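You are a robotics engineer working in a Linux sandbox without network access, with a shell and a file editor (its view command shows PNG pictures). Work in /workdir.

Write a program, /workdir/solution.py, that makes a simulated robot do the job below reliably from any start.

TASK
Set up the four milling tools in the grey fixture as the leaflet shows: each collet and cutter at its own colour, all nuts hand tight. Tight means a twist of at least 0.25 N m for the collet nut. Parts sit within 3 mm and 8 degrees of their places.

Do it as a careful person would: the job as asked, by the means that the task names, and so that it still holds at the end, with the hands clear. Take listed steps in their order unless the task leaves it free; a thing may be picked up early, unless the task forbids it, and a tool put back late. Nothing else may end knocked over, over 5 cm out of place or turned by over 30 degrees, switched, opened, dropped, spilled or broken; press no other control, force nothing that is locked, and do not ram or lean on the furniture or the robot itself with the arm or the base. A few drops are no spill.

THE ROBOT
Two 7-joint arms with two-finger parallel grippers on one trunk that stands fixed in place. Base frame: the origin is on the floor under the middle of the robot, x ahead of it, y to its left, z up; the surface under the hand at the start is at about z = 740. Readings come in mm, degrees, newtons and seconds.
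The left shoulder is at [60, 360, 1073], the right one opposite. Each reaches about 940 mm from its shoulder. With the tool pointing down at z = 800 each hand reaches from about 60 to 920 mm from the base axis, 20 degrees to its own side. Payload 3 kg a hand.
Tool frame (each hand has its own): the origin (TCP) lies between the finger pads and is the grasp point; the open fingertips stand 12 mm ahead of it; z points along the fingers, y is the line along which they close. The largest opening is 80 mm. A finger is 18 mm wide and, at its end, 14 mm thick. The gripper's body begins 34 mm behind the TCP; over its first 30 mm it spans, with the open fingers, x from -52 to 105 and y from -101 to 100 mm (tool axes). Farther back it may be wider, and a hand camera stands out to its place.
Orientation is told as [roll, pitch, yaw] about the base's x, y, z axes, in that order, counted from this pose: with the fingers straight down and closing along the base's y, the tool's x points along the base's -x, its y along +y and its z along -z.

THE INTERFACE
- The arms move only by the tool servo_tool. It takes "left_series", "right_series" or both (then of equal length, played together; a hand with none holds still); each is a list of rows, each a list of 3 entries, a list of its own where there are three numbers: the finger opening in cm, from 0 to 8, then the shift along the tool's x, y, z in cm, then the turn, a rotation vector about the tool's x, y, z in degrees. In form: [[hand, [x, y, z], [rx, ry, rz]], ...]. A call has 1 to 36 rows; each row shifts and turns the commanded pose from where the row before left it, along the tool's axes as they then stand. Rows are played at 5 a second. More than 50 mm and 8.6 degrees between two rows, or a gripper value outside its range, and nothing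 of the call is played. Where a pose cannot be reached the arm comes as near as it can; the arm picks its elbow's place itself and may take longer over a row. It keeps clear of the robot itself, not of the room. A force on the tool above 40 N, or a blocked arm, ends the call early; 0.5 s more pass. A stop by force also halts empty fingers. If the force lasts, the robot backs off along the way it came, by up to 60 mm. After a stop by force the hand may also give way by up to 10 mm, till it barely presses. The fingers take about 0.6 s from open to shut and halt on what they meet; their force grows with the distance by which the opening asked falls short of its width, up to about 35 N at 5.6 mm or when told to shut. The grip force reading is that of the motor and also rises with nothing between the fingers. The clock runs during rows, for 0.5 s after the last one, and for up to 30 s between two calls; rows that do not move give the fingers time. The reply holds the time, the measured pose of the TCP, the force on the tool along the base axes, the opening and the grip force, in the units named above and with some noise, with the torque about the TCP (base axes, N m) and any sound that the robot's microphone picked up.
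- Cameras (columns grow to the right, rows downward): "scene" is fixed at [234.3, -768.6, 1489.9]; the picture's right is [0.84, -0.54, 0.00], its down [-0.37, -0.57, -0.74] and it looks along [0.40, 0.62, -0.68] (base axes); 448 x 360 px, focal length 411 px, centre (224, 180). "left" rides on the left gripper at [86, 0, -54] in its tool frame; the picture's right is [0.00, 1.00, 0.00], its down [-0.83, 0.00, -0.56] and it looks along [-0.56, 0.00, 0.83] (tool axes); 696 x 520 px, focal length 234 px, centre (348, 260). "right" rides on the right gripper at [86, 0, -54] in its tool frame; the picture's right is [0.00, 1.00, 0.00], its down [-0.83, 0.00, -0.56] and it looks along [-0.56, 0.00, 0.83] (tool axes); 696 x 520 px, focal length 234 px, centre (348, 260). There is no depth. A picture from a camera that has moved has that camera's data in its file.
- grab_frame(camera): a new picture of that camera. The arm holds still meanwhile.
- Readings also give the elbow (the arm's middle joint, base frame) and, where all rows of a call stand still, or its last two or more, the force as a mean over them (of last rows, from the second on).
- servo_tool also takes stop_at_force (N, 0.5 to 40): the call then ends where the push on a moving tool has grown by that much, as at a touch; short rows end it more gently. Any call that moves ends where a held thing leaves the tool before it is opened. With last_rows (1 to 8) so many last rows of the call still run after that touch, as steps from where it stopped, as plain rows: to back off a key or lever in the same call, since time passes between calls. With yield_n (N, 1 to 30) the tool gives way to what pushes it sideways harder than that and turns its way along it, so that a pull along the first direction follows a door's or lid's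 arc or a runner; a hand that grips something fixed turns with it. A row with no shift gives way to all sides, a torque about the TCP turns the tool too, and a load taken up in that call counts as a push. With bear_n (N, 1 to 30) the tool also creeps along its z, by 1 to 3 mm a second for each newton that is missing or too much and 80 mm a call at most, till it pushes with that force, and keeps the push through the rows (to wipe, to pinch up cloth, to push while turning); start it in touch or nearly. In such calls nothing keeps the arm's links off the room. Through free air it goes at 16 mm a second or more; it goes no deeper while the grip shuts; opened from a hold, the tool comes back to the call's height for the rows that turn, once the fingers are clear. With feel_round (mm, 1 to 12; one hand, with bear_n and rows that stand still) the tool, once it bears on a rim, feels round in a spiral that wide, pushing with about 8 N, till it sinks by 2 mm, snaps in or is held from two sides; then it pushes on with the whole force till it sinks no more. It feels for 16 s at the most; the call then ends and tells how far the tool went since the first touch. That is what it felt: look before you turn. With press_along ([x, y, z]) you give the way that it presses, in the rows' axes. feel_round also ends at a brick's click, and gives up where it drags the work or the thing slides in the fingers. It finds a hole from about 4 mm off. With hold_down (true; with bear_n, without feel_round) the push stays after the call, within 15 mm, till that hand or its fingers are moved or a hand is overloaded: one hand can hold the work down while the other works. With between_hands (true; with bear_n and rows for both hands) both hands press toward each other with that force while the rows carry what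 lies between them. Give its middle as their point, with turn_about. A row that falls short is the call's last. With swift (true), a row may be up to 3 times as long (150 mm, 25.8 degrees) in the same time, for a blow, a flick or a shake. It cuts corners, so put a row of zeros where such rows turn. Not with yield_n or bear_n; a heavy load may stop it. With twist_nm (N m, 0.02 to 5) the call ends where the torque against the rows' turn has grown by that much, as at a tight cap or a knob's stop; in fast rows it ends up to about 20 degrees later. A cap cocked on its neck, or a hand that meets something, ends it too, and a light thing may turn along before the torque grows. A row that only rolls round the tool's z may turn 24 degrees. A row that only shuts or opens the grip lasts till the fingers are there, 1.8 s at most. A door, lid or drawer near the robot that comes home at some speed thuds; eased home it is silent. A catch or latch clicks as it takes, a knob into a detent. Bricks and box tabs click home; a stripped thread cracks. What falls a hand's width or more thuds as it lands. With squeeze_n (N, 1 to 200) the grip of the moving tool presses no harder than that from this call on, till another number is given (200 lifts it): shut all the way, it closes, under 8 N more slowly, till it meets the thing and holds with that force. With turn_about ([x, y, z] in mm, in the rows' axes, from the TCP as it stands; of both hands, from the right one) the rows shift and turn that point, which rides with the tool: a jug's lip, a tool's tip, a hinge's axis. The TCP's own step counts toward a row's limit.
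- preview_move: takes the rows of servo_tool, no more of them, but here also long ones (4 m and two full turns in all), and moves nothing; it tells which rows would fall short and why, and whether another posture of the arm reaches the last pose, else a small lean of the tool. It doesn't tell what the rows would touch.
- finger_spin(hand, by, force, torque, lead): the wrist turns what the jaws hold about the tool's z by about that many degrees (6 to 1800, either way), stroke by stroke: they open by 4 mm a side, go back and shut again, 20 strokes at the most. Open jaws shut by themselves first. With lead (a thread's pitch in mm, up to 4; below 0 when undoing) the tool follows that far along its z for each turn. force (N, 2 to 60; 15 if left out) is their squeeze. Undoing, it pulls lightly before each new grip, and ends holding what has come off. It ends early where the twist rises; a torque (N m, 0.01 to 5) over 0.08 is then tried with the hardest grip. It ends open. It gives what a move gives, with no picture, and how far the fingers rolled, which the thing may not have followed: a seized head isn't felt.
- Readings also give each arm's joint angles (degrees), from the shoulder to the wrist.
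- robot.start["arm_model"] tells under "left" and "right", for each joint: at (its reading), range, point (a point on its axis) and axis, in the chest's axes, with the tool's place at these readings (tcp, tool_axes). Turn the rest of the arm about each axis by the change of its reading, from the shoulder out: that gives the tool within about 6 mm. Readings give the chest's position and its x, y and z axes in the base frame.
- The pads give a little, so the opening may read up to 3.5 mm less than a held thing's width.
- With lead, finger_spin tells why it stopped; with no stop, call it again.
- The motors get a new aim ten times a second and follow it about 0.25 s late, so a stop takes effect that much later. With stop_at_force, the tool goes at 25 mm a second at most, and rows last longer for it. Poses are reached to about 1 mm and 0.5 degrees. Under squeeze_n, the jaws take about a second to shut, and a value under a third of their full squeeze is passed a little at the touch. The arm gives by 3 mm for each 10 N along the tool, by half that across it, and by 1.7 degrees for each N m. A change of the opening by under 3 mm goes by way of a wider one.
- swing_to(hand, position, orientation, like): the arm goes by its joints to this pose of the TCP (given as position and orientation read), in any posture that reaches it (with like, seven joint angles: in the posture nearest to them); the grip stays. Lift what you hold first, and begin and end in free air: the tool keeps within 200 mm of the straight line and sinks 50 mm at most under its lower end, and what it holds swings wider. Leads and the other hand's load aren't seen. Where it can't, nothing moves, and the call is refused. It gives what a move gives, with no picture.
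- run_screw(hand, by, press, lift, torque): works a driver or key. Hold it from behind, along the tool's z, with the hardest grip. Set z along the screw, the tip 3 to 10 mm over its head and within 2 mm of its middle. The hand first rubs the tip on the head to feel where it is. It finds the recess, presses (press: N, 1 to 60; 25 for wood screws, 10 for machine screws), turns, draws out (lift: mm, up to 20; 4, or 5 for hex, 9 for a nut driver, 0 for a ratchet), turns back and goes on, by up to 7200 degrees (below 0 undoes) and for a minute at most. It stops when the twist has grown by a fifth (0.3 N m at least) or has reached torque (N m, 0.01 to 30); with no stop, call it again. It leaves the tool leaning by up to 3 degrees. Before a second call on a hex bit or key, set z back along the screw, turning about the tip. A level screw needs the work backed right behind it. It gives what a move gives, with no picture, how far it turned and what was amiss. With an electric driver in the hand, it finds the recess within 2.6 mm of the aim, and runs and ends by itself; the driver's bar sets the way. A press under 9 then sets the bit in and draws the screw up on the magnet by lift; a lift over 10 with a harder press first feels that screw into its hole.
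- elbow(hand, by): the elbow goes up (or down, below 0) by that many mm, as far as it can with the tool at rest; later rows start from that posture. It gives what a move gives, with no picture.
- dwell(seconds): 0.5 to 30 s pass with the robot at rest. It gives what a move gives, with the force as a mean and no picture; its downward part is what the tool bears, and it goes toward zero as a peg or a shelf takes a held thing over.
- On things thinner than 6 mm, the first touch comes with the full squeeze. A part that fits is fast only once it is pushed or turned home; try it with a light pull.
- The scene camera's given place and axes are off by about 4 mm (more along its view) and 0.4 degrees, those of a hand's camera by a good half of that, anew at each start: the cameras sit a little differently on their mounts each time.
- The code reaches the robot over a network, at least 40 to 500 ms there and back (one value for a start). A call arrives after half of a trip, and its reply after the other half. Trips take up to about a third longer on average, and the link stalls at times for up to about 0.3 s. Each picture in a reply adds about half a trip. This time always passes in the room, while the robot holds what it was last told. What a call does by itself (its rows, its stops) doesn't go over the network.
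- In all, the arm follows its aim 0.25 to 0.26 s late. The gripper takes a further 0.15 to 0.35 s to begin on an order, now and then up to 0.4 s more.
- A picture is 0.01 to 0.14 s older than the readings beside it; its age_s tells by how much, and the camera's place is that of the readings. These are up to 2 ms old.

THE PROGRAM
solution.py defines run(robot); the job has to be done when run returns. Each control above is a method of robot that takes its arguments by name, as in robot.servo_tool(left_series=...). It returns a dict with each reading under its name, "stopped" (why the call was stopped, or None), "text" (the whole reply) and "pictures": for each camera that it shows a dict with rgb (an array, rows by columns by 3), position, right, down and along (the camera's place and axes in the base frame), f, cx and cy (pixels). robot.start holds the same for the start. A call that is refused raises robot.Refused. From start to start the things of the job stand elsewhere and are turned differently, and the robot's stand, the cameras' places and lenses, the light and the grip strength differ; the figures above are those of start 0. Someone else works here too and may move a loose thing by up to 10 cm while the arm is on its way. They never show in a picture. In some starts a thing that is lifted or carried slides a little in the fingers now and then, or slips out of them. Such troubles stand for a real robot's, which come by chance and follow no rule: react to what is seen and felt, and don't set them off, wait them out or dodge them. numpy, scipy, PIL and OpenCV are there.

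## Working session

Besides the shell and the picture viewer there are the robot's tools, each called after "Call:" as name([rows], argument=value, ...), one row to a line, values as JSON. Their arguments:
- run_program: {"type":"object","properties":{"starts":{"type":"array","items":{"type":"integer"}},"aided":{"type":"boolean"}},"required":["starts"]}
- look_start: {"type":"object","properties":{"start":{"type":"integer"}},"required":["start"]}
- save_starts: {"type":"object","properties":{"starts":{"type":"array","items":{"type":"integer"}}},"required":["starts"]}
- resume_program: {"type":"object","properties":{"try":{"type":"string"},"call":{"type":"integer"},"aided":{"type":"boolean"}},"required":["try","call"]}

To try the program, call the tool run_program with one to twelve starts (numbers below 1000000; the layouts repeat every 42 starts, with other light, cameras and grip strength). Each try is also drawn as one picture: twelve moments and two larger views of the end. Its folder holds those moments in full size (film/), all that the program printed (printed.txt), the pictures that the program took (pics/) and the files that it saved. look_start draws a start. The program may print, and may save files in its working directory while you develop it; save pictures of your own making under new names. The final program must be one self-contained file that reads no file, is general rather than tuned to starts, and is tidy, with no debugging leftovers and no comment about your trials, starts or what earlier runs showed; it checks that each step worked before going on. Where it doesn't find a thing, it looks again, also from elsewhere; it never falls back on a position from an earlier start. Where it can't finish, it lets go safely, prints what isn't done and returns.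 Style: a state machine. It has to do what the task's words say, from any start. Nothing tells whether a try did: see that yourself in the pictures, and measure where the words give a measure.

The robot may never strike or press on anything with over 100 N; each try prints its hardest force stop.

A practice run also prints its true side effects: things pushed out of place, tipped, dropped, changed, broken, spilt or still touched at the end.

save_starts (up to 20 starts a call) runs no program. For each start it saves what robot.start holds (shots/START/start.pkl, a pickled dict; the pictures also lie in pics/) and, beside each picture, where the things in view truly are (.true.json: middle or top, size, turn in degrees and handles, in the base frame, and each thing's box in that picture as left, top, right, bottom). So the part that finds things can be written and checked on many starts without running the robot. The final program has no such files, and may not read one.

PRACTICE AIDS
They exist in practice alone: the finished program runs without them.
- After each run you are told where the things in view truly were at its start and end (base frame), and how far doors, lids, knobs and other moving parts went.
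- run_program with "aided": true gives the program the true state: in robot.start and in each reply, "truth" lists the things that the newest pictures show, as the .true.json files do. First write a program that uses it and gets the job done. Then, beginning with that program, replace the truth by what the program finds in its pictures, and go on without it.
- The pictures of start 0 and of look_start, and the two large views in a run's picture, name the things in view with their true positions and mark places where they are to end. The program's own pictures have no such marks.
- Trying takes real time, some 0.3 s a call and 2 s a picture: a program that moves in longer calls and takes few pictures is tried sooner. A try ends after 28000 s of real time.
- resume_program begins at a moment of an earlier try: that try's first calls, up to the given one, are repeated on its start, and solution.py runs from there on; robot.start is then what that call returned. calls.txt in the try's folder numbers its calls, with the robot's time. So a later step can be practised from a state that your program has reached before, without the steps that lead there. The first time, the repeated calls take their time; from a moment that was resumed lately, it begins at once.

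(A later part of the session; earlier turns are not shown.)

```bash
cd /workdir && cat src/d_vision.py
```

```text
# ---------------------------------------------------------------- pictures

BENCH_TINT = np.array([-0.21, -0.13])
THERE, LIKELY, SURE = 0.3, 0.47, 0.6
SPACING = 4.0                   # of the places at which things are looked for

# Log red/green and log blue/green against the bench's, and how far off they may be.
TINTS = {Look.RED: (1.0, 0.05, 0.45), Look.YELLOW: (0.43, -0.95, 0.42), Look.GREEN: (-0.45, -0.35, 0.33),
         Look.BLUE: (0.0, 0.6, 0.28), Look.GOLD: (0.54, -0.95, 0.45), Look.WOOD: (0.42, -0.28, 0.19),
         Look.PAPER: (0.25, 0.07, 0.1), Look.BENCH: (0.0, 0.0, 0.09), Look.STEEL: (0.2, 0.1, 0.13),
         Look.POLISHED: (0.2, 0.1, 0.13), Look.BLACK: (0.12, 0.1, 0.25), Look.GREY: (0.2, 0.14, 0.2)}
# Log brightness against the bench's at which a look fades out, and at which it is full.
SHADES = {Look.PAPER: (0.0, 0.3), Look.BENCH: (-1.3, -0.8), Look.STEEL: (-1.0, -0.4), Look.BLACK: (-0.1, -0.9),
          Look.POLISHED: (-0.6, -0.1), Look.GREY: (-1.4, -0.6)}


def looks_of(rgb):
    """How much each pixel has of each look, from 0 to 255."""
    light = np.log(cv2.GaussianBlur(rgb, (0, 0), 0.6) + 4)
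    tint, shade = light[..., ::2] - light[..., 1:2], light.mean(axis=2)
    bench, level = BENCH_TINT, np.median(shade)
    for width in (0.11, 0.08, 0.06):
        alike = np.linalg.norm(tint[::4, ::4] - bench, axis=2) < width
        if alike.sum() > 200:
            bench, level = np.median(tint[::4, ::4][alike], axis=0), np.median(shade[::4, ::4][alike])
    red, blue, shade = tint[..., 0] - float(bench[0]), tint[..., 1] - float(bench[1]), shade - float(level)
    looks = np.full((*shade.shape, len(Look)), 255, np.uint8)
    for look, (r, b, width) in TINTS.items():
        match = 255 / (1 + (((red - r) ** 2 + (blue - b) ** 2) / width ** 2) ** 3)
        if look in SHADES:
            none, full = SHADES[look]
            match *= np.clip((shade - none) / (full - none), 0, 1)
        looks[..., look] = match
    looks[..., Look.NOT_WOOD] = 255 - looks[..., Look.WOOD]
    return looks


class Shot:
    """A picture from a hand's camera."""

    GRIPPER_ROW = 446

    def __init__(self, arm, picture):
        self.arm, self.tool = arm, (arm.place, arm.axes)
        self.given_eye = np.array(picture["position"], float)
        self.given_axes = np.array([picture[name] for name in ("right", "down", "along")], float)
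        self.focal, self.middle = float(picture["f"]), np.array([picture["cx"], picture["cy"]]) - 0.5
        rgb = picture["rgb"].astype(np.float32)
        self.tones, self.looks = np.sqrt(rgb * (120 / rgb.mean()) + 4) * 22, looks_of(rgb)
        self.fingers = [arm.place + half @ arm.axes.T
                        for piece in FINGER for half in np.split(fingers(arm.width, [piece]), 2)]
        self.cover, self.backdrop = np.zeros(rgb.shape[:2], np.float32), np.zeros(rgb.shape[:2], np.uint8)
        self.aim()
        self.hide_behind([])

    def aim(self):
        """Take in what is known of how the camera really sits on its mount."""
        self.eye = self.given_eye + self.arm.mount_error[:3] @ self.given_axes
        self.axes = turned(self.arm.mount_error[3:]).T @ self.given_axes

    def project(self, points):
        seen = (points - self.eye) @ self.axes.T
        return self.middle + self.focal * seen[..., :2] / np.maximum(seen[..., 2:], 10), seen[..., 2]

    def hide_behind(self, solids):
        """Note for each pixel which known solid shows there, and the height under which it blocks the view."""
        pieces = []
        for solid in solids:
            rings = np.linspace(*solid.ends(), int(solid.half_length // 6) + 2)
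            pieces += [(np.vstack(pair), solid.look) for pair in zip(rings, rings[1:])]
        self.cover[:], self.backdrop[:] = 0, Look.BENCH
        for corners, look in sorted(pieces, key=lambda piece: piece[0][:, 2].max()):
            pixels, depth = self.project(corners)
            if depth.max() > 10:
                hull = cv2.convexHull(np.round(pixels).astype(np.int32))
                cv2.fillConvexPoly(self.cover, hull, corners[:, 2].max())
                cv2.fillConvexPoly(self.backdrop, hull, int(look))
        for finger in self.fingers:
            hull = cv2.convexHull(np.round(self.project(finger)[0]).astype(np.int32))
            cv2.fillConvexPoly(self.cover, hull, np.inf)
            cv2.polylines(self.cover, [hull], True, np.inf, 9)
        self.cover[self.GRIPPER_ROW:] = self.cover[:3] = self.cover[:, :3] = self.cover[:, -3:] = np.inf

    def locate(self, points):
        """The points' rows and columns, and which of them are in view."""
        pixels, depth = self.project(points)
        rows = np.clip(pixels[..., 1] + 0.5, 0, self.cover.shape[0] - 1).astype(int)
        columns = np.clip(pixels[..., 0] + 0.5, 0, self.cover.shape[1] - 1).astype(int)
        return rows, columns, (depth > 20) & (self.cover[rows, columns] < points[..., 2] + 1)

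    def evidence(self, points, looks):
        """How much more the points show their looks than the backdrop's (0 to 1), and which are in view."""
        rows, columns, seen = self.locate(points)
        own = self.looks[rows, columns, looks] + 15.0
        return own / (own + self.looks[rows, columns, self.backdrop[rows, columns]] + 40.0), seen

    def compare(self, body, reach):
        """A body's edge points in view, how many pixels across the edge a shift of each makes, and
        the picture's slope across it, at half pixels to either side."""
        edges = body.shape.outline((self.eye - body.origin) @ body.axes)
        edges = edges[self.locate(body.at(edges[:, :3]))[2]]
        if len(edges) < 8:
            return np.zeros((0, 3)), np.zeros((0, 3)), np.zeros((0, 4 * reach + 1))
        points = body.at(edges[:, :3])
        pixels, depth = self.project(points)
        along = unit(self.project(points + 0.1 * edges[:, 3:] @ body.axes.T)[0] - pixels)
        normals = along[:, ::-1] * [1, -1]
        outward = np.sum(normals * (pixels - self.middle), axis=1) / self.focal
        rates = np.column_stack([normals, -outward]) @ self.axes * (self.focal / depth)[:, None]
        spots = pixels[:, None] + np.arange(-reach - 0.5, reach + 0.6, 0.5)[:, None] * normals[:, None]
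        tones = sum(cv2.remap(self.tones, (spots + aside * along[:, None]).astype(np.float32), None, cv2.INTER_CUBIC)
                    for aside in (-1, 0, 1)) / 3
        change = tones[:, 2:] - tones[:, :-2]
        return points, rates, np.linalg.norm(3 * change - 2 * change.mean(axis=2, keepdims=True), axis=2)


def nearest_edges(slopes):
    """For each run of slopes the way to its best edge, in pixels, and how clear that edge is."""
    before, here, after = slopes[:, :-2], slopes[:, 1:-1], slopes[:, 2:]
    steps = (np.arange(here.shape[1]) - here.shape[1] // 2) / 2
    peaks = np.where((here >= after) & (here > before), here, 0)
    best = np.arange(len(slopes)), (np.sqrt(peaks) * np.exp(-0.5 * (steps / steps[-1]) ** 2)).argmax(axis=1)
    bend = np.minimum(before[best] - 2 * here[best] + after[best], -1e-3)
    between = np.clip((before[best] - after[best]) / bend / 4, -0.25, 0.25)
    return steps[best[1]] + between, np.clip((peaks[best] - 4) / 12, 0, 1)


def edge_table(body, shots, reach, arms=()):
    """For a body's edge points in all shots: how they move with its pose and the arms' mounts, and the slopes."""
    rows, slopes = [np.zeros((0, 6 + 6 * len(arms)))], [np.zeros((0, 4 * reach + 1))]
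    for shot in shots:
        points, rates, slope = shot.compare(body, reach)
        pose = np.hstack([rates, np.radians(np.cross(points - body.origin, rates))])
        mount = -np.hstack([rates @ shot.axes.T, np.radians(np.cross(points - shot.eye, rates)) @ shot.axes.T])
        rows.append(np.hstack([pose] + [mount * (arm is shot.arm) for arm in arms]))
        slopes.append(slope)
    return np.vstack(rows), np.vstack(slopes)


def likeness(shape, origins, axes, shots):
    """For many poses of a shape, how well the pictures show its surfaces there, from 0 to 1."""
    points = origins[:, None] + shape.skin[:, :3] @ np.swapaxes(axes, 1, 2)
    normals = shape.skin[:, 3:6] @ np.swapaxes(axes, 1, 2)
    looks = shape.skin[:, 6].astype(int)
    found, weight = np.zeros(points.shape[:2]), np.zeros(points.shape[:2])
    for shot in shots:
        evidence, seen = shot.evidence(points, looks)
        facing = np.maximum(np.sum(normals * unit(shot.eye - origins)[:, None], axis=2), 0) * seen
        found, weight = found + facing * evidence, weight + facing
    groups = looks[:, None] == np.unique(looks)
    telling = ((looks != Look.POLISHED) | (normals[..., 2] > 0.8)) @ groups
    return np.exp(np.average(np.log((found @ groups + 0.2) / (weight @ groups + 0.5)), axis=1, weights=telling))


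def shots_of(place, shots, most):
    """The nearest shots that have the place in their picture."""
    def shows(shot):
        pixel, depth = shot.project(place)
        return depth > 20 and -20 < pixel[0] < shot.cover.shape[1] + 20 and -20 < pixel[1] < shot.GRIPPER_ROW

    return sorted(filter(shows, shots), key=lambda shot: np.linalg.norm(shot.eye - place))[:most]


def doubt(shift, turn, axes=np.eye(3)):
    """How firmly a pose is believed, given the doubt along and about the axes."""
    frame = np.kron(np.eye(2), axes)
    return frame @ np.diag(np.r_[np.broadcast_to(shift, 3), np.broadcast_to(turn, 3)] ** -2.0) @ frame.T


def fit(body, shots, firmness, reaches=(4, 3, 2, 2), arms=()):
    """The body moved so that its edges meet the pictures'; the arms' camera mounts are fitted with it."""
    start = body
    prior = np.kron(np.eye(1 + len(arms)), doubt(3.0, 0.4))
    prior[:6, :6] = firmness
    for reach in reaches:
        rows, slopes = edge_table(body, shots, reach, arms)
        gaps, clear = nearest_edges(slopes)
        gone = np.concatenate([body.origin - start.origin, turn_between(start.axes, body.axes)]
                              + [arm.mount_error for arm in arms])
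        step = np.zeros(len(prior))
        for width in reach * np.array([0.5, 0.5, 0.25, 0.25, 0.25]):
            weighted = rows.T * (clear / (1 + ((gaps - rows @ step) / width) ** 2))
            step = np.linalg.solve(weighted @ rows + prior, weighted @ gaps - prior @ gone)
        body = replace(body, origin=body.origin + step[:3], axes=turned(step[3:6]) @ body.axes)
        for arm, change in zip(arms, step[6:].reshape(-1, 6)):
            arm.mount_error = arm.mount_error + change
        for shot in shots:
            shot.aim()
    gaps, clear = nearest_edges(edge_table(body, shots, 3)[1])
    met = np.sum(clear * np.exp(-gaps ** 2)) / (len(gaps) + 20)
    return replace(body, grade=float(met * likeness(body.shape, body.origin[None], body.axes[None], shots)[0]) ** 0.5)


def grope(body, shots, shift, turn, axes=np.eye(3)):
    """The pose near the body's, by so much along and about the axes, that the pictures bear out best."""
    chance = np.random.default_rng(0)
    for scale, reach in ((1.0, 16), (0.7, 12), (0.45, 9), (0.3, 7)):
        rows, slopes = edge_table(body, shots, reach)
        edges = ndimage.gaussian_filter1d(np.minimum(slopes, 30), 4 * scale, axis=1)
        edges -= edges.mean(axis=1, keepdims=True)

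        def edge_scores(steps):
            spots = np.clip(2 * (rows @ steps.T + reach) + 0.5, 0, 4 * reach).astype(int)
            return np.take_along_axis(edges, spots, axis=1).sum(axis=0) / (len(edges) + 20)

        steps = chance.normal(size=(400, 6)) * scale
        steps = np.hstack([steps[:, :3] * shift @ axes.T, steps[:, 3:] * turn @ axes.T])
        steps[0] = 0
        scores = edge_scores(steps)
        steps, scores = steps[np.argsort(-scores)[:60]], np.sort(scores)[:-61:-1]
        origins, turns = body.origin + steps[:, :3], turned(steps[:, 3:]) @ body.axes
        best = (np.log(likeness(body.shape, origins, turns, shots)) + scores / 20).argmax()
        body = replace(body, origin=origins[best], axes=turns[best])
    return body


def spots(look, radius, places, shots, most):
    """Where in a grid of places the pictures agree best on a blot of that look."""
    found, weight = np.zeros(places.shape[:-1]), np.full(places.shape[:-1], 0.5)
    for shot in shots:
        evidence, seen = shot.evidence(places, look)
        found, weight = found + seen * evidence, weight + seen
    blot = ndimage.gaussian_filter((found / weight) ** 4, radius / 2 / SPACING)
    result = []
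    while len(result) < most and blot.max() > 0.01:
        result.append(places[np.unravel_index(blot.argmax(), blot.shape)])
        blot[np.linalg.norm(places - result[-1], axis=-1) < 16 + radius / 2] = 0
    return result


def floor_under(places, furniture):
    """The height of what would bear a thing at these places."""
    floor = np.full(places.shape[:-1], TABLE)
    for body in furniture:
        slab = body.solids[0]
        if slab.axes[2, 2] > 0.99:
            over = (np.abs((places - slab.centre) @ slab.axes)[..., :2] < slab.size).all(axis=-1)
            floor[over] = slab.centre[2] + slab.half_length
    return floor


def best_first(bodies, least=0.0):
    return sorted((body for body in bodies if body.grade > least), key=lambda body: -body.grade)


def places_over(area, heights):
    xs, ys = (np.arange(low, high, SPACING) for low, high in area)
    return grid(xs, ys, heights).reshape(len(xs), len(ys), len(heights), 3)


def likeliest(shape, spot, axes, shifts, shots):
    """Of the poses with these axes and the shape's mark so far from the spot, the one that looks most like it."""
    origins = ((spot - axes @ shape.mark[0])[:, None] + shifts).reshape(-1, 3)
    turns = axes.repeat(len(shifts), axis=0)
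    scores = likeness(shape, origins, turns, shots_of(spot, shots, 10))
    return Body(shape, origins[scores.argmax()], turns[scores.argmax()], scores.max())


def guesses(shape, shots, furniture, area, most):
    """Resting poses at which the pictures may show the shape."""
    sheet = places_over(area, [0])
    mark, look, radius = shape.mark
    floor = floor_under(sheet, furniture)
    holes = np.where(floor > TABLE + 15, TABLE + HOLE_FLOOR, floor)
    result = []
    for tilt, height in shape.rests:
        yaws = [0] if isinstance(shape, Lathe) and tilt in (0, 180) else np.arange(0, 360, 12)
        axes = turned(np.outer(yaws, UP)) @ turned([0, tilt, 0])
        steps = np.arange(-1, 2) * radius / 3 if len(yaws) > 1 else np.arange(-4, 5) * 3
        places = sheet + UP * ((floor if tilt else holes) + height + (axes[0] @ mark)[2])[..., None]
        result += [likeliest(shape, spot, axes, grid(steps, steps, [0]), shots)
                   for spot in spots(look, radius, places, shots, most)]
    return result


def wild_guesses(shape, shots, area, most):
    """Poses at any height and tilt at which the pictures may show a part, as when it has fallen against something."""
    _, look, radius = shape.mark
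    places = places_over(area, TABLE + np.arange(4, 190, 2 * SPACING))
    axes = np.array([axes_along(heading(yaw, rise)) for rise in range(-80, 81, 16)
                     for yaw in np.arange(0, 360, 16 / np.cos(np.radians(rise)))])
    ways = np.vstack([np.eye(3), -np.eye(3), unit(grid(*[[-1, 1]] * 3))])
    sectors, shifts = (axes[:, :, 2] @ ways.T).argmax(axis=1), grid(*[[-radius / 3, 0, radius / 3]] * 3)
    return [likeliest(shape, spot, axes[sectors == sector], shifts, shots)
            for spot, sector in product(spots(look, radius, places, shots, most), range(len(ways)))]


FLAT = doubt((20, 20, 0.01), (0.01, 0.01, 10))


def find_furniture(shape, shots, area):
    """The best match for a thing that stands flat on the bench, if there is a good one."""
    matches = [fit(grope(guess, shots, np.array([12, 12, 0]), 4 * UP), shots, FLAT, (8, 6, 4, 3, 2))
               for guess in best_first(guesses(shape, shots, [], area, 10 if shape is FIXTURE else 50))[:4]]
    return max((match for match in matches if match.grade > LIKELY), key=lambda match: match.grade, default=None)


def sharpen(body, shots, resting):
    """A loose part's pose as exactly as the shots give it; a resting one keeps its height and tilt."""
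    if not resting:
        return fit(grope(body, shots, np.array([5, 5, 2]), 8), shots, doubt(5, 10))
    if abs(body.axis[2]) > 0.99:
        return fit(grope(body, shots, np.array([3, 3, 0]), 0), shots, doubt((10, 10, 0.1), 0.1))
    return fit(grope(body, shots, np.array([5, 5, 0]), 8 * UP), shots, doubt((5, 5, 0.3), (0.7, 0.7, 10)))


def both_ways(part):
    """A short part as it is and end for end; a long one can't be mistaken so."""
    turn = tilting(-part.axis, angle_between(part.axis, UP)) if abs(part.axis[2]) < 0.3 else np.eye(3)
    return [part, replace(part, axes=turn @ part.axes @ FINGERS_DOWN)] if part.shape.stands else [part]


def collides(body, others, leeway=0.0):
    """Whether the core of a part is where something else is, by more than so many mm."""
    core = np.array([solid.centre for solid in body.solids])
    radii = np.array([min(*solid.size, solid.half_length) / 2 for solid in body.solids])
    in_hole = abs(body.axis[2]) > 0.7
    solids = solids_of(other for other in others if not (in_hole and other.shape in (CARRIER, BLOCK)))
    return bool(np.any(np.minimum(distance(solids, core, 30), core[:, 2] - TABLE) < radii - leeway))


def matches_of(shape, count, shots, known, area, hints):
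    """Where the pictures show a part: hints are tried, then resting poses, then any, till enough are sure."""
    furniture = [body for body in known if not isinstance(body.shape, Lathe)]
    matches, sure = [], []

    def try_out(poses, most, resting):
        for pose in [pose for pose in poses if not collides(pose, known, 15) and not collides(pose, sure)][:most]:
            if len(sure) < count and not collides(pose, sure):
                near = shots_of(pose.origin, shots, 10)
                match = max((sharpen(way, near, resting) for way in both_ways(pose)), key=lambda body: body.grade)
                match.grade -= 0 if resting else 0.04
                if match.grade > LIKELY and not collides(match, known):
                    matches.append(match)
                    if match.grade > SURE and not collides(match, sure):
                        sure.append(match)

    try_out([hint for hint in hints if hint.shape is shape], None, resting=True)
    if len(sure) < count:
        try_out(best_first(guesses(shape, shots, furniture, area, 4 + 4 * count), 0.4), 8 + 6 * count, resting=True)
    if len(sure) < count:
        try_out(best_first(wild_guesses(shape, shots, area, 4 + count), 0.4), 24, resting=False)
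    return matches


def find_parts(wanted, shots, known, area, hints):
    """Parts of the wanted shapes (with how many of each), apart from the known bodies."""
    for shot in shots:
        shot.hide_behind(solids_of(known))
    matches = [match for shape, count in wanted.items() for match in matches_of(shape, count, shots, known, area, hints)]
    found = []
    for body in best_first(matches):
        if sum(other.shape is body.shape for other in found) < wanted[body.shape] and not collides(body, found):
            found.append(body)
    return found
```

```bash
cd /workdir && sed -n 1,330p src/f_job.py
```

```text
# ---------------------------------------------------------------- the job

class State(Enum):
    """Each state is run by the method of Job that it names."""
    SURVEY = "survey"
    CHOOSE = "choose"
    PICK = "pick"
    PUT_DOWN = "put_down"
    INSERT = "insert"
    CHECK = "check"
    PRESS = "press"
    SEAT = "seat"
    TIGHTEN = "tighten"
    RECOVER = "recover"
    FINISH = "finish"
    DONE = None


@dataclass
class Step:
    """A step of the leaflet. Heights are those of the part's origin above the bench."""
    shapes: dict                 # by the station's colour
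    mouth: float                 # where its foot meets the top of what is there
    caught: float                # lower than this it is safely in
    seated: float
    touch: float                 # the push that counts as a touch, in N
    probe: float                 # the opening at which the fingertips meet its top
    fasten: State                # what takes it down the last bit


STEPS = (Step(dict.fromkeys(COLOURS, HOLDER), 146, 92, 74, 8, 12, State.SEAT),
         Step(COLLETS, 149, 135, 125, 3, 8, State.PRESS),
         Step(CUTTERS, 177, 155, 143, 3, 0, State.PRESS),
         Step(dict.fromkeys(COLOURS, NUT), 192, 144, 134, 3, 28, State.TIGHTEN))
FULL_TWIST = 0.5                 # N m: what a nut is pulled up with, unless the fingers slip first
PROOF_TWIST = 0.28               # N m: what it must then withstand without turning
EMPTY = 1.5                      # the opening under which nothing is between the fingers
FINGERTIP = 12.0                 # how far it stands ahead of the TCP

# Where each hand takes its pictures (x, y, z, yaw, lean): first round, and second round if something is missing.
VIEWS = ({"left": [(550, 340, 1000, 0, 15), (790, 340, 1000, 0, 0), (790, 110, 1000, 0, 0), (550, 110, 1000, 0, 15),
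                   (680, 20, 960, 70, 10), (680, 20, 960, -70, 10), (720, 20, 960, 180, 10)],
          "right": [(550, -350, 1000, 0, 15), (550, -580, 1000, 0, 15), (790, -580, 1000, 0, 0),
                    (790, -350, 1000, 0, 0), (790, -120, 1000, 0, 0), (550, -120, 1000, 0, 15),
                    (680, -200, 960, -70, 10), (680, -200, 960, 70, 10), (720, -200, 960, 180, 10)]},
         {"left": [(430, 0, 970, 0, 15), (430, 230, 970, 0, 15), (660, 460, 970, -60, 10), (720, 240, 970, 180, 10),
                   (680, 200, 970, 70, 10)],
          "right": [(430, -230, 970, 0, 15), (430, -470, 970, 0, 15), (660, -660, 970, 60, 10),
                    (720, -430, 970, 180, 10), (680, -400, 970, -70, 10)]})


@dataclass(eq=False)
class Station:
    """A socket of the fixture, with the parts that are in it."""
    colour: Look
    foot: np.ndarray
    parts: list = field(default_factory=list)
    done: int = 0                # how many of them are checked and fast
    tight: bool = False

    def seated(self, step):
        return Body(step.shapes[self.colour], self.foot + UP * step.seated, np.eye(3))


@dataclass
class Target:
    """Where a part is to go: into a station, or onto the bench."""
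    origin: np.ndarray
    tilt: float = 0.0
    cost: float = 0.0
    station: Station = None


@dataclass
class Move:
    cost: float = np.inf
    part: Body = None
    arm: Arm = None
    pick: Poses = None
    target: Target = None

    def __bool__(self):
        return self.part is not None


class Bench:
    """What is known of the things on the bench, and what is best done next."""

    def __init__(self, arms):
        self.arms = arms
        self.fixture = None
        self.furniture = {}
        self.stations, self.loose = [], []
        self.within_reach = set()
        self.failed_picks = []

    def bodies(self, *without):
        fixed = [self.fixture] if self.fixture else []
        stacked = [part for station in self.stations for part in station.parts]
        return [body for body in fixed + list(self.furniture.values()) + stacked + self.loose if body not in without]

    def solids(self, *without):
        return solids_of(self.bodies(*without))

    @property
    def stage(self):
        return min(station.done for station in self.stations)

    def wanted(self, stage):
        """The shapes that a stage still needs, and how many of each."""
        return Counter(STEPS[stage].shapes[station.colour] for station in self.stations if len(station.parts) <= stage)

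    def find_fixture(self, shots):
        fixture = find_furniture(FIXTURE, shots, ((300, 950), (-700, 600)))
        if fixture:
            for shot in shots:
                shot.hide_behind(fixture.solids)
            self.fixture = fit(fixture, shots, FLAT, (8, 6, 4, 3, 2, 2), self.arms)
            self.stations = [Station(colour, self.fixture.at([0, y, 0])) for colour, y in SOCKETS.items()]

    def find_things(self, shots):
        """Find all that can move anew; returns whether nothing is missing."""
        if not self.fixture:
            self.find_fixture(shots)
        if not self.fixture:
            return False
        area = BENCH + self.fixture.origin[:2, None]
        hints, earlier, self.loose, self.furniture = self.loose, self.furniture, [], {}
        for shape in FURNITURE:
            for shot in shots:
                shot.hide_behind(self.solids())
            body = find_furniture(shape, shots, area)
            if body:
                self.furniture[shape] = body
        complete = len(self.furniture) == len(FURNITURE)
        self.furniture = earlier | self.furniture
        if CARRIER in self.furniture:
            hints += [Body(HOLDER, hole, np.eye(3)) for hole in self.furniture[CARRIER].at(CARRIER_HOLES)]
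        for stage in (0, 3, 1, 2):
            found = find_parts(self.wanted(stage), shots, self.bodies(), area, hints)
            complete &= len(found) == self.wanted(stage).total()
            self.loose += found
        return complete

    def review(self, body, shot, shift, turn, axes=np.eye(3), before=()):
        """A body's pose from a close shot, doubted by so much along and about the axes."""
        shot.hide_behind(self.solids(body) + solids_of(before))
        shift, turn = np.array(shift, float), np.array(turn, float)
        return fit(grope(body, [shot], shift, turn, axes), [shot], doubt(shift, turn, axes))

    def sockets_for(self, part, arm):
        """The station that wants this part and is nearest to the arm's side."""
        step = STEPS[self.stage]
        free = [station for station in self.stations
                if len(station.parts) == self.stage and step.shapes[station.colour] is part.shape]
        station = min(free, key=lambda station: np.linalg.norm(station.foot - arm.linkage.points[0]))
        return [Target(station.foot + UP * (step.caught - 2), station=station)]

    def spots_for(self, part, arm):
        """Free places on the bench, handy for both arms, with the ways that the part may rest there."""
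        near = self.fixture.origin[0] + BENCH[0, 0] + 90
        spots = grid(np.arange(max(near, 380), 640, 20), np.arange(-300, 301, 20), [TABLE])
        side = np.sign(arm.linkage.points[0, 1])
        costs = np.linalg.norm(spots[:, :2] - [470, 30 * side], axis=1) / 10 - distance(self.solids(part), spots, 110)
        now = 0 if part.shape.stands else angle_between(part.axis, UP)
        rests = [(tilt, height, abs(tilt - now) / 12) for tilt, height in part.shape.rests
                 if tilt < 180 and (tilt or part.shape.stands)]
        rests += [(tilt, -(part.shape.hull @ heading(0, 90 - tilt)).min(), 30) for tilt in (50, 110)]    # to topple
        return [Target(spots[costs.argmin()] + UP * height, tilt, cost) for tilt, height, cost in rests]

    def picks(self, part, solids):
        """The ways to take a part, dearer where a like one has failed."""
        picks = picks_of(part, solids)
        for failed in self.failed_picks:
            apart = np.linalg.norm(picks.places - failed.places, axis=1) / 30
            apart = np.hypot(apart, angle_between(picks.axes[:, :, 2], failed.axes[:, 2]) / 25)
            along = np.sum(picks.axes[:, :, 1] * failed.axes[:, 1], axis=1) ** 2
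            picks = picks.charged(4 * along * np.exp(-apart ** 2))
        return picks

    def best_move(self, parts, targets_for, arm_out):
        """The cheapest way to take one of the parts to one of its targets."""
        best = Move()
        for part in parts:
            solids = self.solids(part)
            with_space = self.picks(part, solids)
            for arm in self.arms:
                picks = in_reach(arm, with_space.charged(float(arm is not arm_out)).under(best.cost), solids)
                targets = targets_for(part, arm)
                for i, target in product(sorted(np.unique(picks.holds, return_index=True)[1]), targets):
                    pick = picks[i]
                    if pick.costs + target.cost < best.cost:
                        held = part.within(pick.places, pick.axes)
                        drops = drops_of(arm, held, pick.widths, target, solids, best.cost - pick.costs)
                        if pick.costs + drops.least < best.cost:
                            best = Move(pick.costs + drops.least, part, arm, pick, target)
        return best

    def pick_cost(self, part, bodies):
        solids = solids_of(bodies)
        picks = picks_of(part, solids)
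        return min(in_reach(arm, picks, solids).least for arm in self.arms)

    def stranded(self):
        """Parts of later stages that will be hard to get at once the tools stand in the way."""
        result = []
        for stage in range(self.stage + 1, len(STEPS)):
            tools = [station.seated(step) for station in self.stations for step in STEPS[:stage + 1]]
            for part in self.loose:
                if part.shape in self.wanted(stage) and part not in self.within_reach:
                    if self.pick_cost(part, [self.fixture, *self.furniture.values(), *tools]) < 6:
                        self.within_reach.add(part)
                    else:
                        result.append(part)
        return result

    def in_the_way(self, parts):
        """The loose parts without which one of these could be taken."""
        return [other for part, other in product(parts, self.loose)
                if other is not part and np.linalg.norm(other.origin - part.origin) < 200
                and np.isfinite(self.pick_cost(part, self.bodies(part, other)))]

    def next_move(self, arm_out):
        """Bring a stranded part forward while that is easy; else fit a part; else move one, or what blocks it."""
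        due = [part for part in self.loose if part.shape in self.wanted(self.stage)]
        early = self.best_move(self.stranded(), self.spots_for, arm_out)
        if early.cost < 6:
            return early
        direct = self.best_move(due, self.sockets_for, arm_out)
        if direct.cost < 10:
            return direct
        aside = self.best_move(due, self.spots_for, arm_out)
        if aside.cost + 6 < direct.cost:
            return aside
        return direct or self.best_move(self.in_the_way(due), self.spots_for, arm_out)


class Job:
    """The state machine."""

    MOST_SETBACKS = 14
    MOST_MOVES = 45
    MOST_TRIES = 4
    MOST_SEARCHES = 4

    def __init__(self, robot):
        self.arms = [Arm(robot, side) for side in ("left", "right")]
        self.bench = Bench(self.arms)
        self.arm = self.arms[0]      # the arm at work
        self.move = Move()
        self.station = None          # the station at work
        self.held = None             # the part in the hand, in the tool's frame
        self.proud = 0.0             # how far the station's newest part stands above its seat
        self.searches = 0            # surveys since a part was last taken
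        self.setbacks = self.moves = self.tries = 0

    def run(self):
        state = State.SURVEY
        while state is not State.DONE:
            try:
                state = getattr(self, state.value)()
            except Setback as setback:
                print(f"Setback in {state.value}: {setback}")
                self.setbacks += 1
                state = State.FINISH if self.setbacks > self.MOST_SETBACKS + 2 else State.RECOVER

    # -------- moving

    def travel(self, arm, posture, place=None, axes=None):
        """Take an arm to a posture, or to a pose straight above it, over all that is known."""
        if place is None:
            place, axes = arm.linkage.pose(posture)
        load = self.held.at(self.held.shape.hull) if self.held and arm is self.arm else np.zeros((0, 3))
        goal = arm.linkage.solve(place[None], axes[None], posture[None], 8)[0][0]
        if np.abs(goal - arm.posture).max() > 20 or np.linalg.norm((place - arm.place)[:2]) > 15:
            start, *stops = route(arm, goal, self.bench.solids(), load)
            climb = arm.linkage.pose(start)[0][2] - arm.place[2]
            if climb > 3:
                arm.glide(arm.place + UP * climb)
            for stop in stops:
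                arm.swing(stop)
        if np.linalg.norm(place - arm.place) > 3 or np.linalg.norm(turn_between(arm.axes, axes)) > 2:
            arm.glide(place, axes, step=20)

    def park(self, arm):
        if np.abs(arm.posture - Arm.PARK).max() > 15:
            self.travel(arm, Arm.PARK)

    def use(self, arm):
        for other in self.arms:
            if other is not arm:
                self.park(other)
        self.arm = arm

    def hover(self, pose, rise=HOVER):
        self.travel(self.arm, pose.postures, pose.places + UP * rise, pose.axes)

    def look_from(self, views):
        """Shots from those of the views that the arm at work reaches."""
        arm, views, shots = self.arm, np.array(views, float), []
        arm.set_fingers(80)
        postures, reached = arm.linkage.postures(views[:, :3], tool_axes(views[:, 3], views[:, 4]))
        for posture in postures[reached]:
            with suppress(Setback):
                self.travel(arm, posture)
                shots.append(arm.shoot())
        return shots

    def drop_poses(self, target):
        drops = drops_of(self.arm, self.held, self.move.pick.widths, target, self.bench.solids())
        return drops.charged(np.abs(drops.postures - self.arm.posture).max(axis=1) / 200) if len(drops) else drops

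    def carry_to(self, target, rise):
        """Bring the held part this high above a target; returns the tool's pose at the target."""
        drops = self.drop_poses(target)
        if not len(drops):
            raise Setback(f"there is no way to set the {self.held.shape.name} down")
        self.hover(drops[0], rise)
        self.check_hold()
        return drops[0]

    def grip(self, shape, width):
        """Shut the fingers on a part. To move a small one aside, any hold will do."""
        self.arm.set_fingers(0)
        least = width - 4.5 if self.station or shape is HOLDER else EMPTY
        if not least < self.arm.width < width + 3:
            raise Setback(f"the {shape.name} is not between the fingers")

    def holds(self):
        return self.held is not None and self.arm.width > EMPTY
```

```bash
cd /workdir && sed -n 330,600p src/f_job.py; cat tools/build.sh; cat tools/dry.py
```

```text
        return self.held is not None and self.arm.width > EMPTY

    def check_hold(self):
        if not self.holds():
            raise Setback(f"the {self.held.shape.name} has slipped out of the hand")

    def let_go(self, opening):
        self.arm.set_fingers(opening)
        self.held = None
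        self.arm.rise(HOVER)

    def go_above(self, height, width, roll=None):
        """Bring a hand, fingers straight down and rolled about so far, over this height at the station."""
        handle, target = Body(NUT, np.zeros(3), FINGERS_DOWN), Target(np.r_[self.station.foot[:2], height])
        choices = {}
        for arm in self.arms:
            poses = drops_of(arm, handle, width, target, self.bench.solids(*self.station.parts))
            if len(poses):
                off = arm.linkage.roll(poses.postures) - (arm.linkage.roll(arm.posture) if roll is None else roll)
                choices[arm] = poses.charged(np.abs(off) / 10 + 4 * (arm is not self.arm))[0]
        if not choices:
            raise Setback(f"the {self.station.colour.name.lower()} socket can't be reached from above")
        self.use(min(choices, key=lambda arm: choices[arm].costs))
        self.hover(choices[self.arm], 55)
        return choices[self.arm]

    def reach_round(self, height, width, roll):
        """Put the open fingers round the station's newest part, with the TCP this high above its origin."""
        part = self.station.parts[-1]
        pose = self.go_above(part.origin[2] + height, width, roll)
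        self.arm.set_fingers(width + WIDE)
        if self.arm.glide(pose.places, pose.axes, step=5, stop_at_force=6):
            raise Setback(f"the hand touched something beside the {part.shape.name}")
        self.arm.settle(pose.places, pose.axes, 1.0)
        return pose

    def turn_nut(self, pose, by, step, twist):
        """Roll back to the pose, grip the nut anew and turn it on; returns whether the twist rose that far."""
        arm = self.arm
        arm.opening = pose.widths + WIDE
        ahead = (turn_between(arm.axes, pose.axes)[2] + 20) % 360 - 20
        if ahead > 2:
            arm.roll(-ahead, 24)
        arm.settle(pose.places, pose.axes, 1.3)
        self.grip(NUT, pose.widths)
        return bool(arm.roll(by, step, twist_nm=twist))

    # -------- the states

    def survey(self):
        """Find the things from above; if any is missing or the last search did not help, look from elsewhere too."""
        shots, aside = [], np.r_[25 * heading(137 * self.searches) * min(self.searches, 1), 0, 0]
        self.searches += 1
        for views in VIEWS:
            for arm in sorted(self.arms, key=lambda arm: arm is not self.arm):
                self.use(arm)
                shots += self.look_from(views[arm.side] + aside)
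            if self.bench.find_things(shots) and self.searches < 3:
                break
        if not self.bench.fixture:
            raise Setback("the fixture is not to be seen")
        return State.CHOOSE

    def choose(self):
        if self.bench.stage == len(STEPS) or self.moves == self.MOST_MOVES:
            return State.FINISH
        self.move = self.bench.next_move(self.arm)
        if not self.move:
            print("No part that is due can be found and reached.")
            return State.SURVEY if self.searches < self.MOST_SEARCHES else State.FINISH
        self.moves, self.tries, self.station = self.moves + 1, 0, self.move.target.station
        return State.PICK

    def pick(self):
        """Make sure from close by that the part is still there, take it and lift it."""
        arm, planned, pick = self.move.arm, self.move.part, self.move.pick
        self.use(arm)
        self.bench.failed_picks.append(pick)
        self.hover(pick)
        part = self.bench.review(planned, arm.shoot(), (3, 3, 0.1), (0.1, 0.1, 2))
        if part.grade < THERE or np.linalg.norm(part.origin - planned.origin) > 6:
            raise Setback(f"the {part.shape.name} is no longer where it was")
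        place = pick.places + part.origin - planned.origin
        arm.set_fingers(pick.openings)
        arm.settle(place + UP * 45, pick.axes, 1.2)
        if arm.glide(place, pick.axes, step=4, stop_at_force=6) and arm.place[2] > place[2] + 2:
            raise Setback(f"the hand touched something above the {part.shape.name}")
        self.grip(part.shape, pick.widths)
        self.held = part.within(arm.place, arm.axes)
        self.held.origin[1] = planned.within(pick.places, pick.axes).origin[1]
        self.bench.loose.remove(planned)
        self.searches = 0
        arm.rise(HOVER)
        self.check_hold()
        self.bench.failed_picks.pop()
        return State.INSERT if self.station else State.PUT_DOWN

    def look_at_hold(self, shot):
        """Learn how the part sits in the fingers, in case it slid; returns it as it stands in the room."""
        arm = self.arm

        def seen(swung, shift, pitch):
            part = self.held.carried(np.zeros(3), turned([0, swung, 0])).carried(arm.place, arm.axes)
            return self.bench.review(part, shot, (shift, 0.2, shift), (0.2, pitch, 0.2), arm.axes)

        kept = seen(0, 0.6, 1.2)
        slid = max((seen(swung, 3, 3) for swung in (0, -9, 9, -18, 18)), key=lambda part: part.grade)
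        part = slid if slid.grade > kept.grade + (0.14 if self.tries < 2 else 0.03) else kept
        self.held = part.within(arm.place, arm.axes)
        return part

    def lower_onto_bench(self, height, opening):
        """Lower the held part till it rests, at most to a little under this height, and let go."""
        arm = self.arm
        way = self.held.carried(arm.place, arm.axes).origin[2] - height
        arm.glide(arm.place - UP * (way + 1.5), step=3, stop_at_force=7 if self.held.shape is HOLDER else 3)
        part = self.held.carried(arm.place, arm.axes)
        self.let_go(opening)
        return part

    def put_down(self):
        """Set the part on a free spot, from where it can be taken better, and see how it came to rest."""
        pose = self.carry_to(self.move.target, 40)
        part = self.lower_onto_bench(self.move.target.origin[2], pose.openings)
        shots = self.look_from([(*(part.origin[:2] - 30 * heading(yaw)[:2]), 940, yaw, 10) for yaw in (-70, 0, 70)])
        area = part.origin[:2, None] + [-100, 100]
        found = find_parts({part.shape: 1}, shots, self.bench.bodies(), area, [])
        self.bench.loose += found
        return State.CHOOSE if found else State.SURVEY

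    def insert(self):
        """Line the part up over its station by sight, and lower it in by touch."""
        arm, station, step = self.arm, self.station, STEPS[self.station.done]
        self.tries += 1
        if self.tries > self.MOST_TRIES:
            raise Setback(f"the {self.held.shape.name} does not go in")
        pose = self.carry_to(self.move.target, step.mouth + 30 - step.caught)
        shot = arm.shoot()
        part = self.look_at_hold(shot)
        if angle_between(part.axis, UP) > 8:
            return State.INSERT
        centre = station.foot
        if station.parts:
            holder = self.bench.review(station.parts[0], shot, (0.7, 0.7, 0.1), 0.1, before=[part])
            centre = np.r_[holder.origin[:2], TABLE]
        axes = tilting(part.axis, 0) @ arm.axes
        foot, feel = centre - axes @ self.held.origin, min(1 + 3 * self.tries, 10)
        arm.settle(foot + UP * (step.mouth + 4), axes, 0.7)

        def lands():
            touched = arm.glide(np.r_[arm.place[:2], foot[2] + step.seated - 6], step=2, stop_at_force=step.touch)
            self.check_hold()
            return touched and arm.place[2] < foot[2] + step.caught and np.hypot(*(arm.place - foot)[:2]) < feel + 3

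        landed = lands()
        if not landed and arm.place[2] > foot[2] + step.caught:
            arm.hold_still(3, bear_n=8, feel_round=feel, press_along=(-UP @ arm.axes).tolist())
            landed = lands()
        if not landed:
            arm.rise(foot[2] + step.mouth + 30 - arm.place[2])
            return State.INSERT
        self.let_go(pose.openings)
        station.parts.append(station.seated(step))
        self.tries = 0
        return State.CHECK

    def check(self):
        """Feel with the fingertips how high the station's newest part stands."""
        station, step = self.station, STEPS[self.station.done]
        part = station.parts[-1]
        pose = self.go_above(part.origin[2] + part.shape.top + FINGERTIP, step.probe)
        self.arm.set_fingers(step.probe)
        self.arm.glide(pose.places - UP * 7, pose.axes, step=2.5, stop_at_force=4)
        self.proud = self.arm.place[2] - pose.places[2]
        self.arm.rise(55 - min(self.proud, 0))
        if self.proud < -4:
            station.parts.pop()
            raise Setback(f"the {part.shape.name} is not at its station")
        slack = part.shape is NUT and not station.tight and self.tries < self.MOST_TRIES
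        if self.proud < 2 and not slack:
            station.done += 1
            return State.CHOOSE
        self.tries += 1
        if self.tries > 2 * self.MOST_TRIES:
            return State.FINISH
        return step.fasten if self.proud < step.caught - step.seated else State.PRESS

    def press(self):
        """Work a part that has caught on something down into its place."""
        shape = self.station.parts[-1].shape
        height, width = shape.grips[0][:2]
        self.reach_round(height + 4 + self.proud, width, 45 * (-1) ** self.tries)
        self.grip(shape, width)
        self.arm.rise(1.5)
        self.arm.hold_still(3, bear_n=8, feel_round=4)
        self.let_go(width + WIDE)
        return State.CHECK

    def seat(self):
        """Turn the holder to and fro under a light push until its slots take the keys."""
        pose = self.reach_round(52, 32, -100)
        self.grip(HOLDER, 32)
        for way in (1, 1, 1, -1, -1, -1):
            if self.arm.roll(66 * way, 2, wait=3, bear_n=10, twist_nm=0.4) or self.arm.place[2] < pose.places[2] - 6:
                break
        self.let_go(32 + WIDE)
        return State.CHECK

    def tighten(self):
        """Run the nut down, pull it tight slowly, and prove it. The hand keeps its height, clear of the cutters."""
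        pose = self.reach_round(17, 42, -132)
        for _ in range(9):
            if self.turn_nut(pose, 264, 24, PROOF_TWIST):
                self.turn_nut(pose, 60, 2, FULL_TWIST)
                self.station.tight = self.turn_nut(pose, 9, 1, PROOF_TWIST)
                if self.station.tight:
                    break
        self.let_go(42 + WIDE)
        return State.CHECK

    def recover(self):
        """Free the hand; then see to the station at work, or look at everything anew."""
        arm, station = self.arm, self.station
        if self.holds():
            arm.rise(20)
            targets = self.bench.spots_for(self.held.carried(arm.place, arm.axes), arm)
            self.move = replace(self.move, target=min(targets, key=lambda target: self.drop_poses(target).least))
            return State.PUT_DOWN
        if self.held and station and np.hypot(*(self.held.carried(arm.place, arm.axes).origin - station.foot)[:2]) < 20:
            station.parts.append(station.seated(STEPS[station.done]))
        self.let_go(arm.width + WIDE)
        if self.setbacks > self.MOST_SETBACKS:
            return State.FINISH
        return State.CHECK if station and len(station.parts) > station.done else State.SURVEY

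    def finish(self):
        """Let go, draw both arms back, and tell what is not done."""
        try:
            if self.held:
                self.lower_onto_bench(TABLE, self.arm.width + NARROW)
            for arm in self.arms:
                self.park(arm)
        except Setback as setback:
            print(f"The arms are not drawn back: {setback}")
        if not self.bench.stations:
            print("Not done: nothing is set up, as the fixture was not found.")
        for station in self.bench.stations:
            missing = [step.shapes[station.colour].name for step in STEPS[station.done:]]
            if missing:
                print(f"Not done at the {station.colour.name.lower()} socket: {', '.join(missing)}.")
            elif not station.tight:
                print(f"Not done at the {station.colour.name.lower()} socket: the nut did not prove tight.")
        return State.DONE


def run(robot):
    Job(robot).run()
#!/bin/bash
# build.sh [dev [state.pkl]] : concatenates src/*.py into solution.py (with the logging shim if dev)
cd /workdir
cat src/*.py > solution.py
if [ "$1" = dev ]; then cat tools/dev.py >> solution.py; fi
if [ -n "$2" ]; then python3 -c "print('RESUME='+repr(open('$2','rb').read()))" >> solution.py; fi
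if [ -n "$DROPS" ]; then echo "DROPS=\"$DROPS\".split()" >> solution.py; fi
if [ -n "$FLIPS" ]; then echo "FLIPS=\"$FLIPS\".split()" >> solution.py; fi
if [ -n "$SCOOPS" ]; then echo "SCOOPS=\"$SCOOPS\".split()" >> solution.py; fi
# dry run of the planner on cached scenes (no physics)
from scn import *
from dataclasses import replace
def dry(n,verbose=False):
    arms,F=get(n); A=list(arms.values()); B=S.Bench(A); B.fixture=F[0]; B.furniture={b.shape:b for b in F[1:4]}; B.loose=F[4:]
    B.stations=[S.Station(c,F[0].at([0,y,0])) for c,y in S.SOCKETS.items()]; out=A[1]; o=[]; t0=time.time()
    while B.stage<4 and len(o)<26:
        m=B.next_move(out)
        if not m: o.append(f'**STUCK {[(p.shape.name,p.origin.round().tolist()) for p in B.loose if p.shape in B.wanted(B.stage)]}**'); break
        out=m.arm; B.loose.remove(m.part); st=m.target.station
        lean=S.angle_between(m.pick.axes[:,2],-S.UP)
        tag=f'{m.arm.side[0]}{m.cost:.0f}'+(f'/{lean:.0f}' if lean>15 and m.part.shape is not S.HOLDER else '')
        if st:
            st.parts.append(st.seated(S.STEPS[st.done])); st.done+=1; o.append(tag+(' |' if B.stage==st.done else ''))
        else:
            held=m.part.within(m.pick.places,m.pick.axes); d=S.drops_of(m.arm,held,m.pick.widths,m.target,B.solids())[0]
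            B.loose.append(held.carried(d.places,d.axes)); o.append(f'[{m.part.shape.name.split()[-1]}@{m.part.origin[0]:.0f},{m.part.origin[1]:.0f} w{m.pick.widths} {tag}]')
    print(n,'%.0fs'%(time.time()-t0),*o,flush=True)
if __name__=='__main__':
    for n in sys.argv[1:]: dry(int(n))
```

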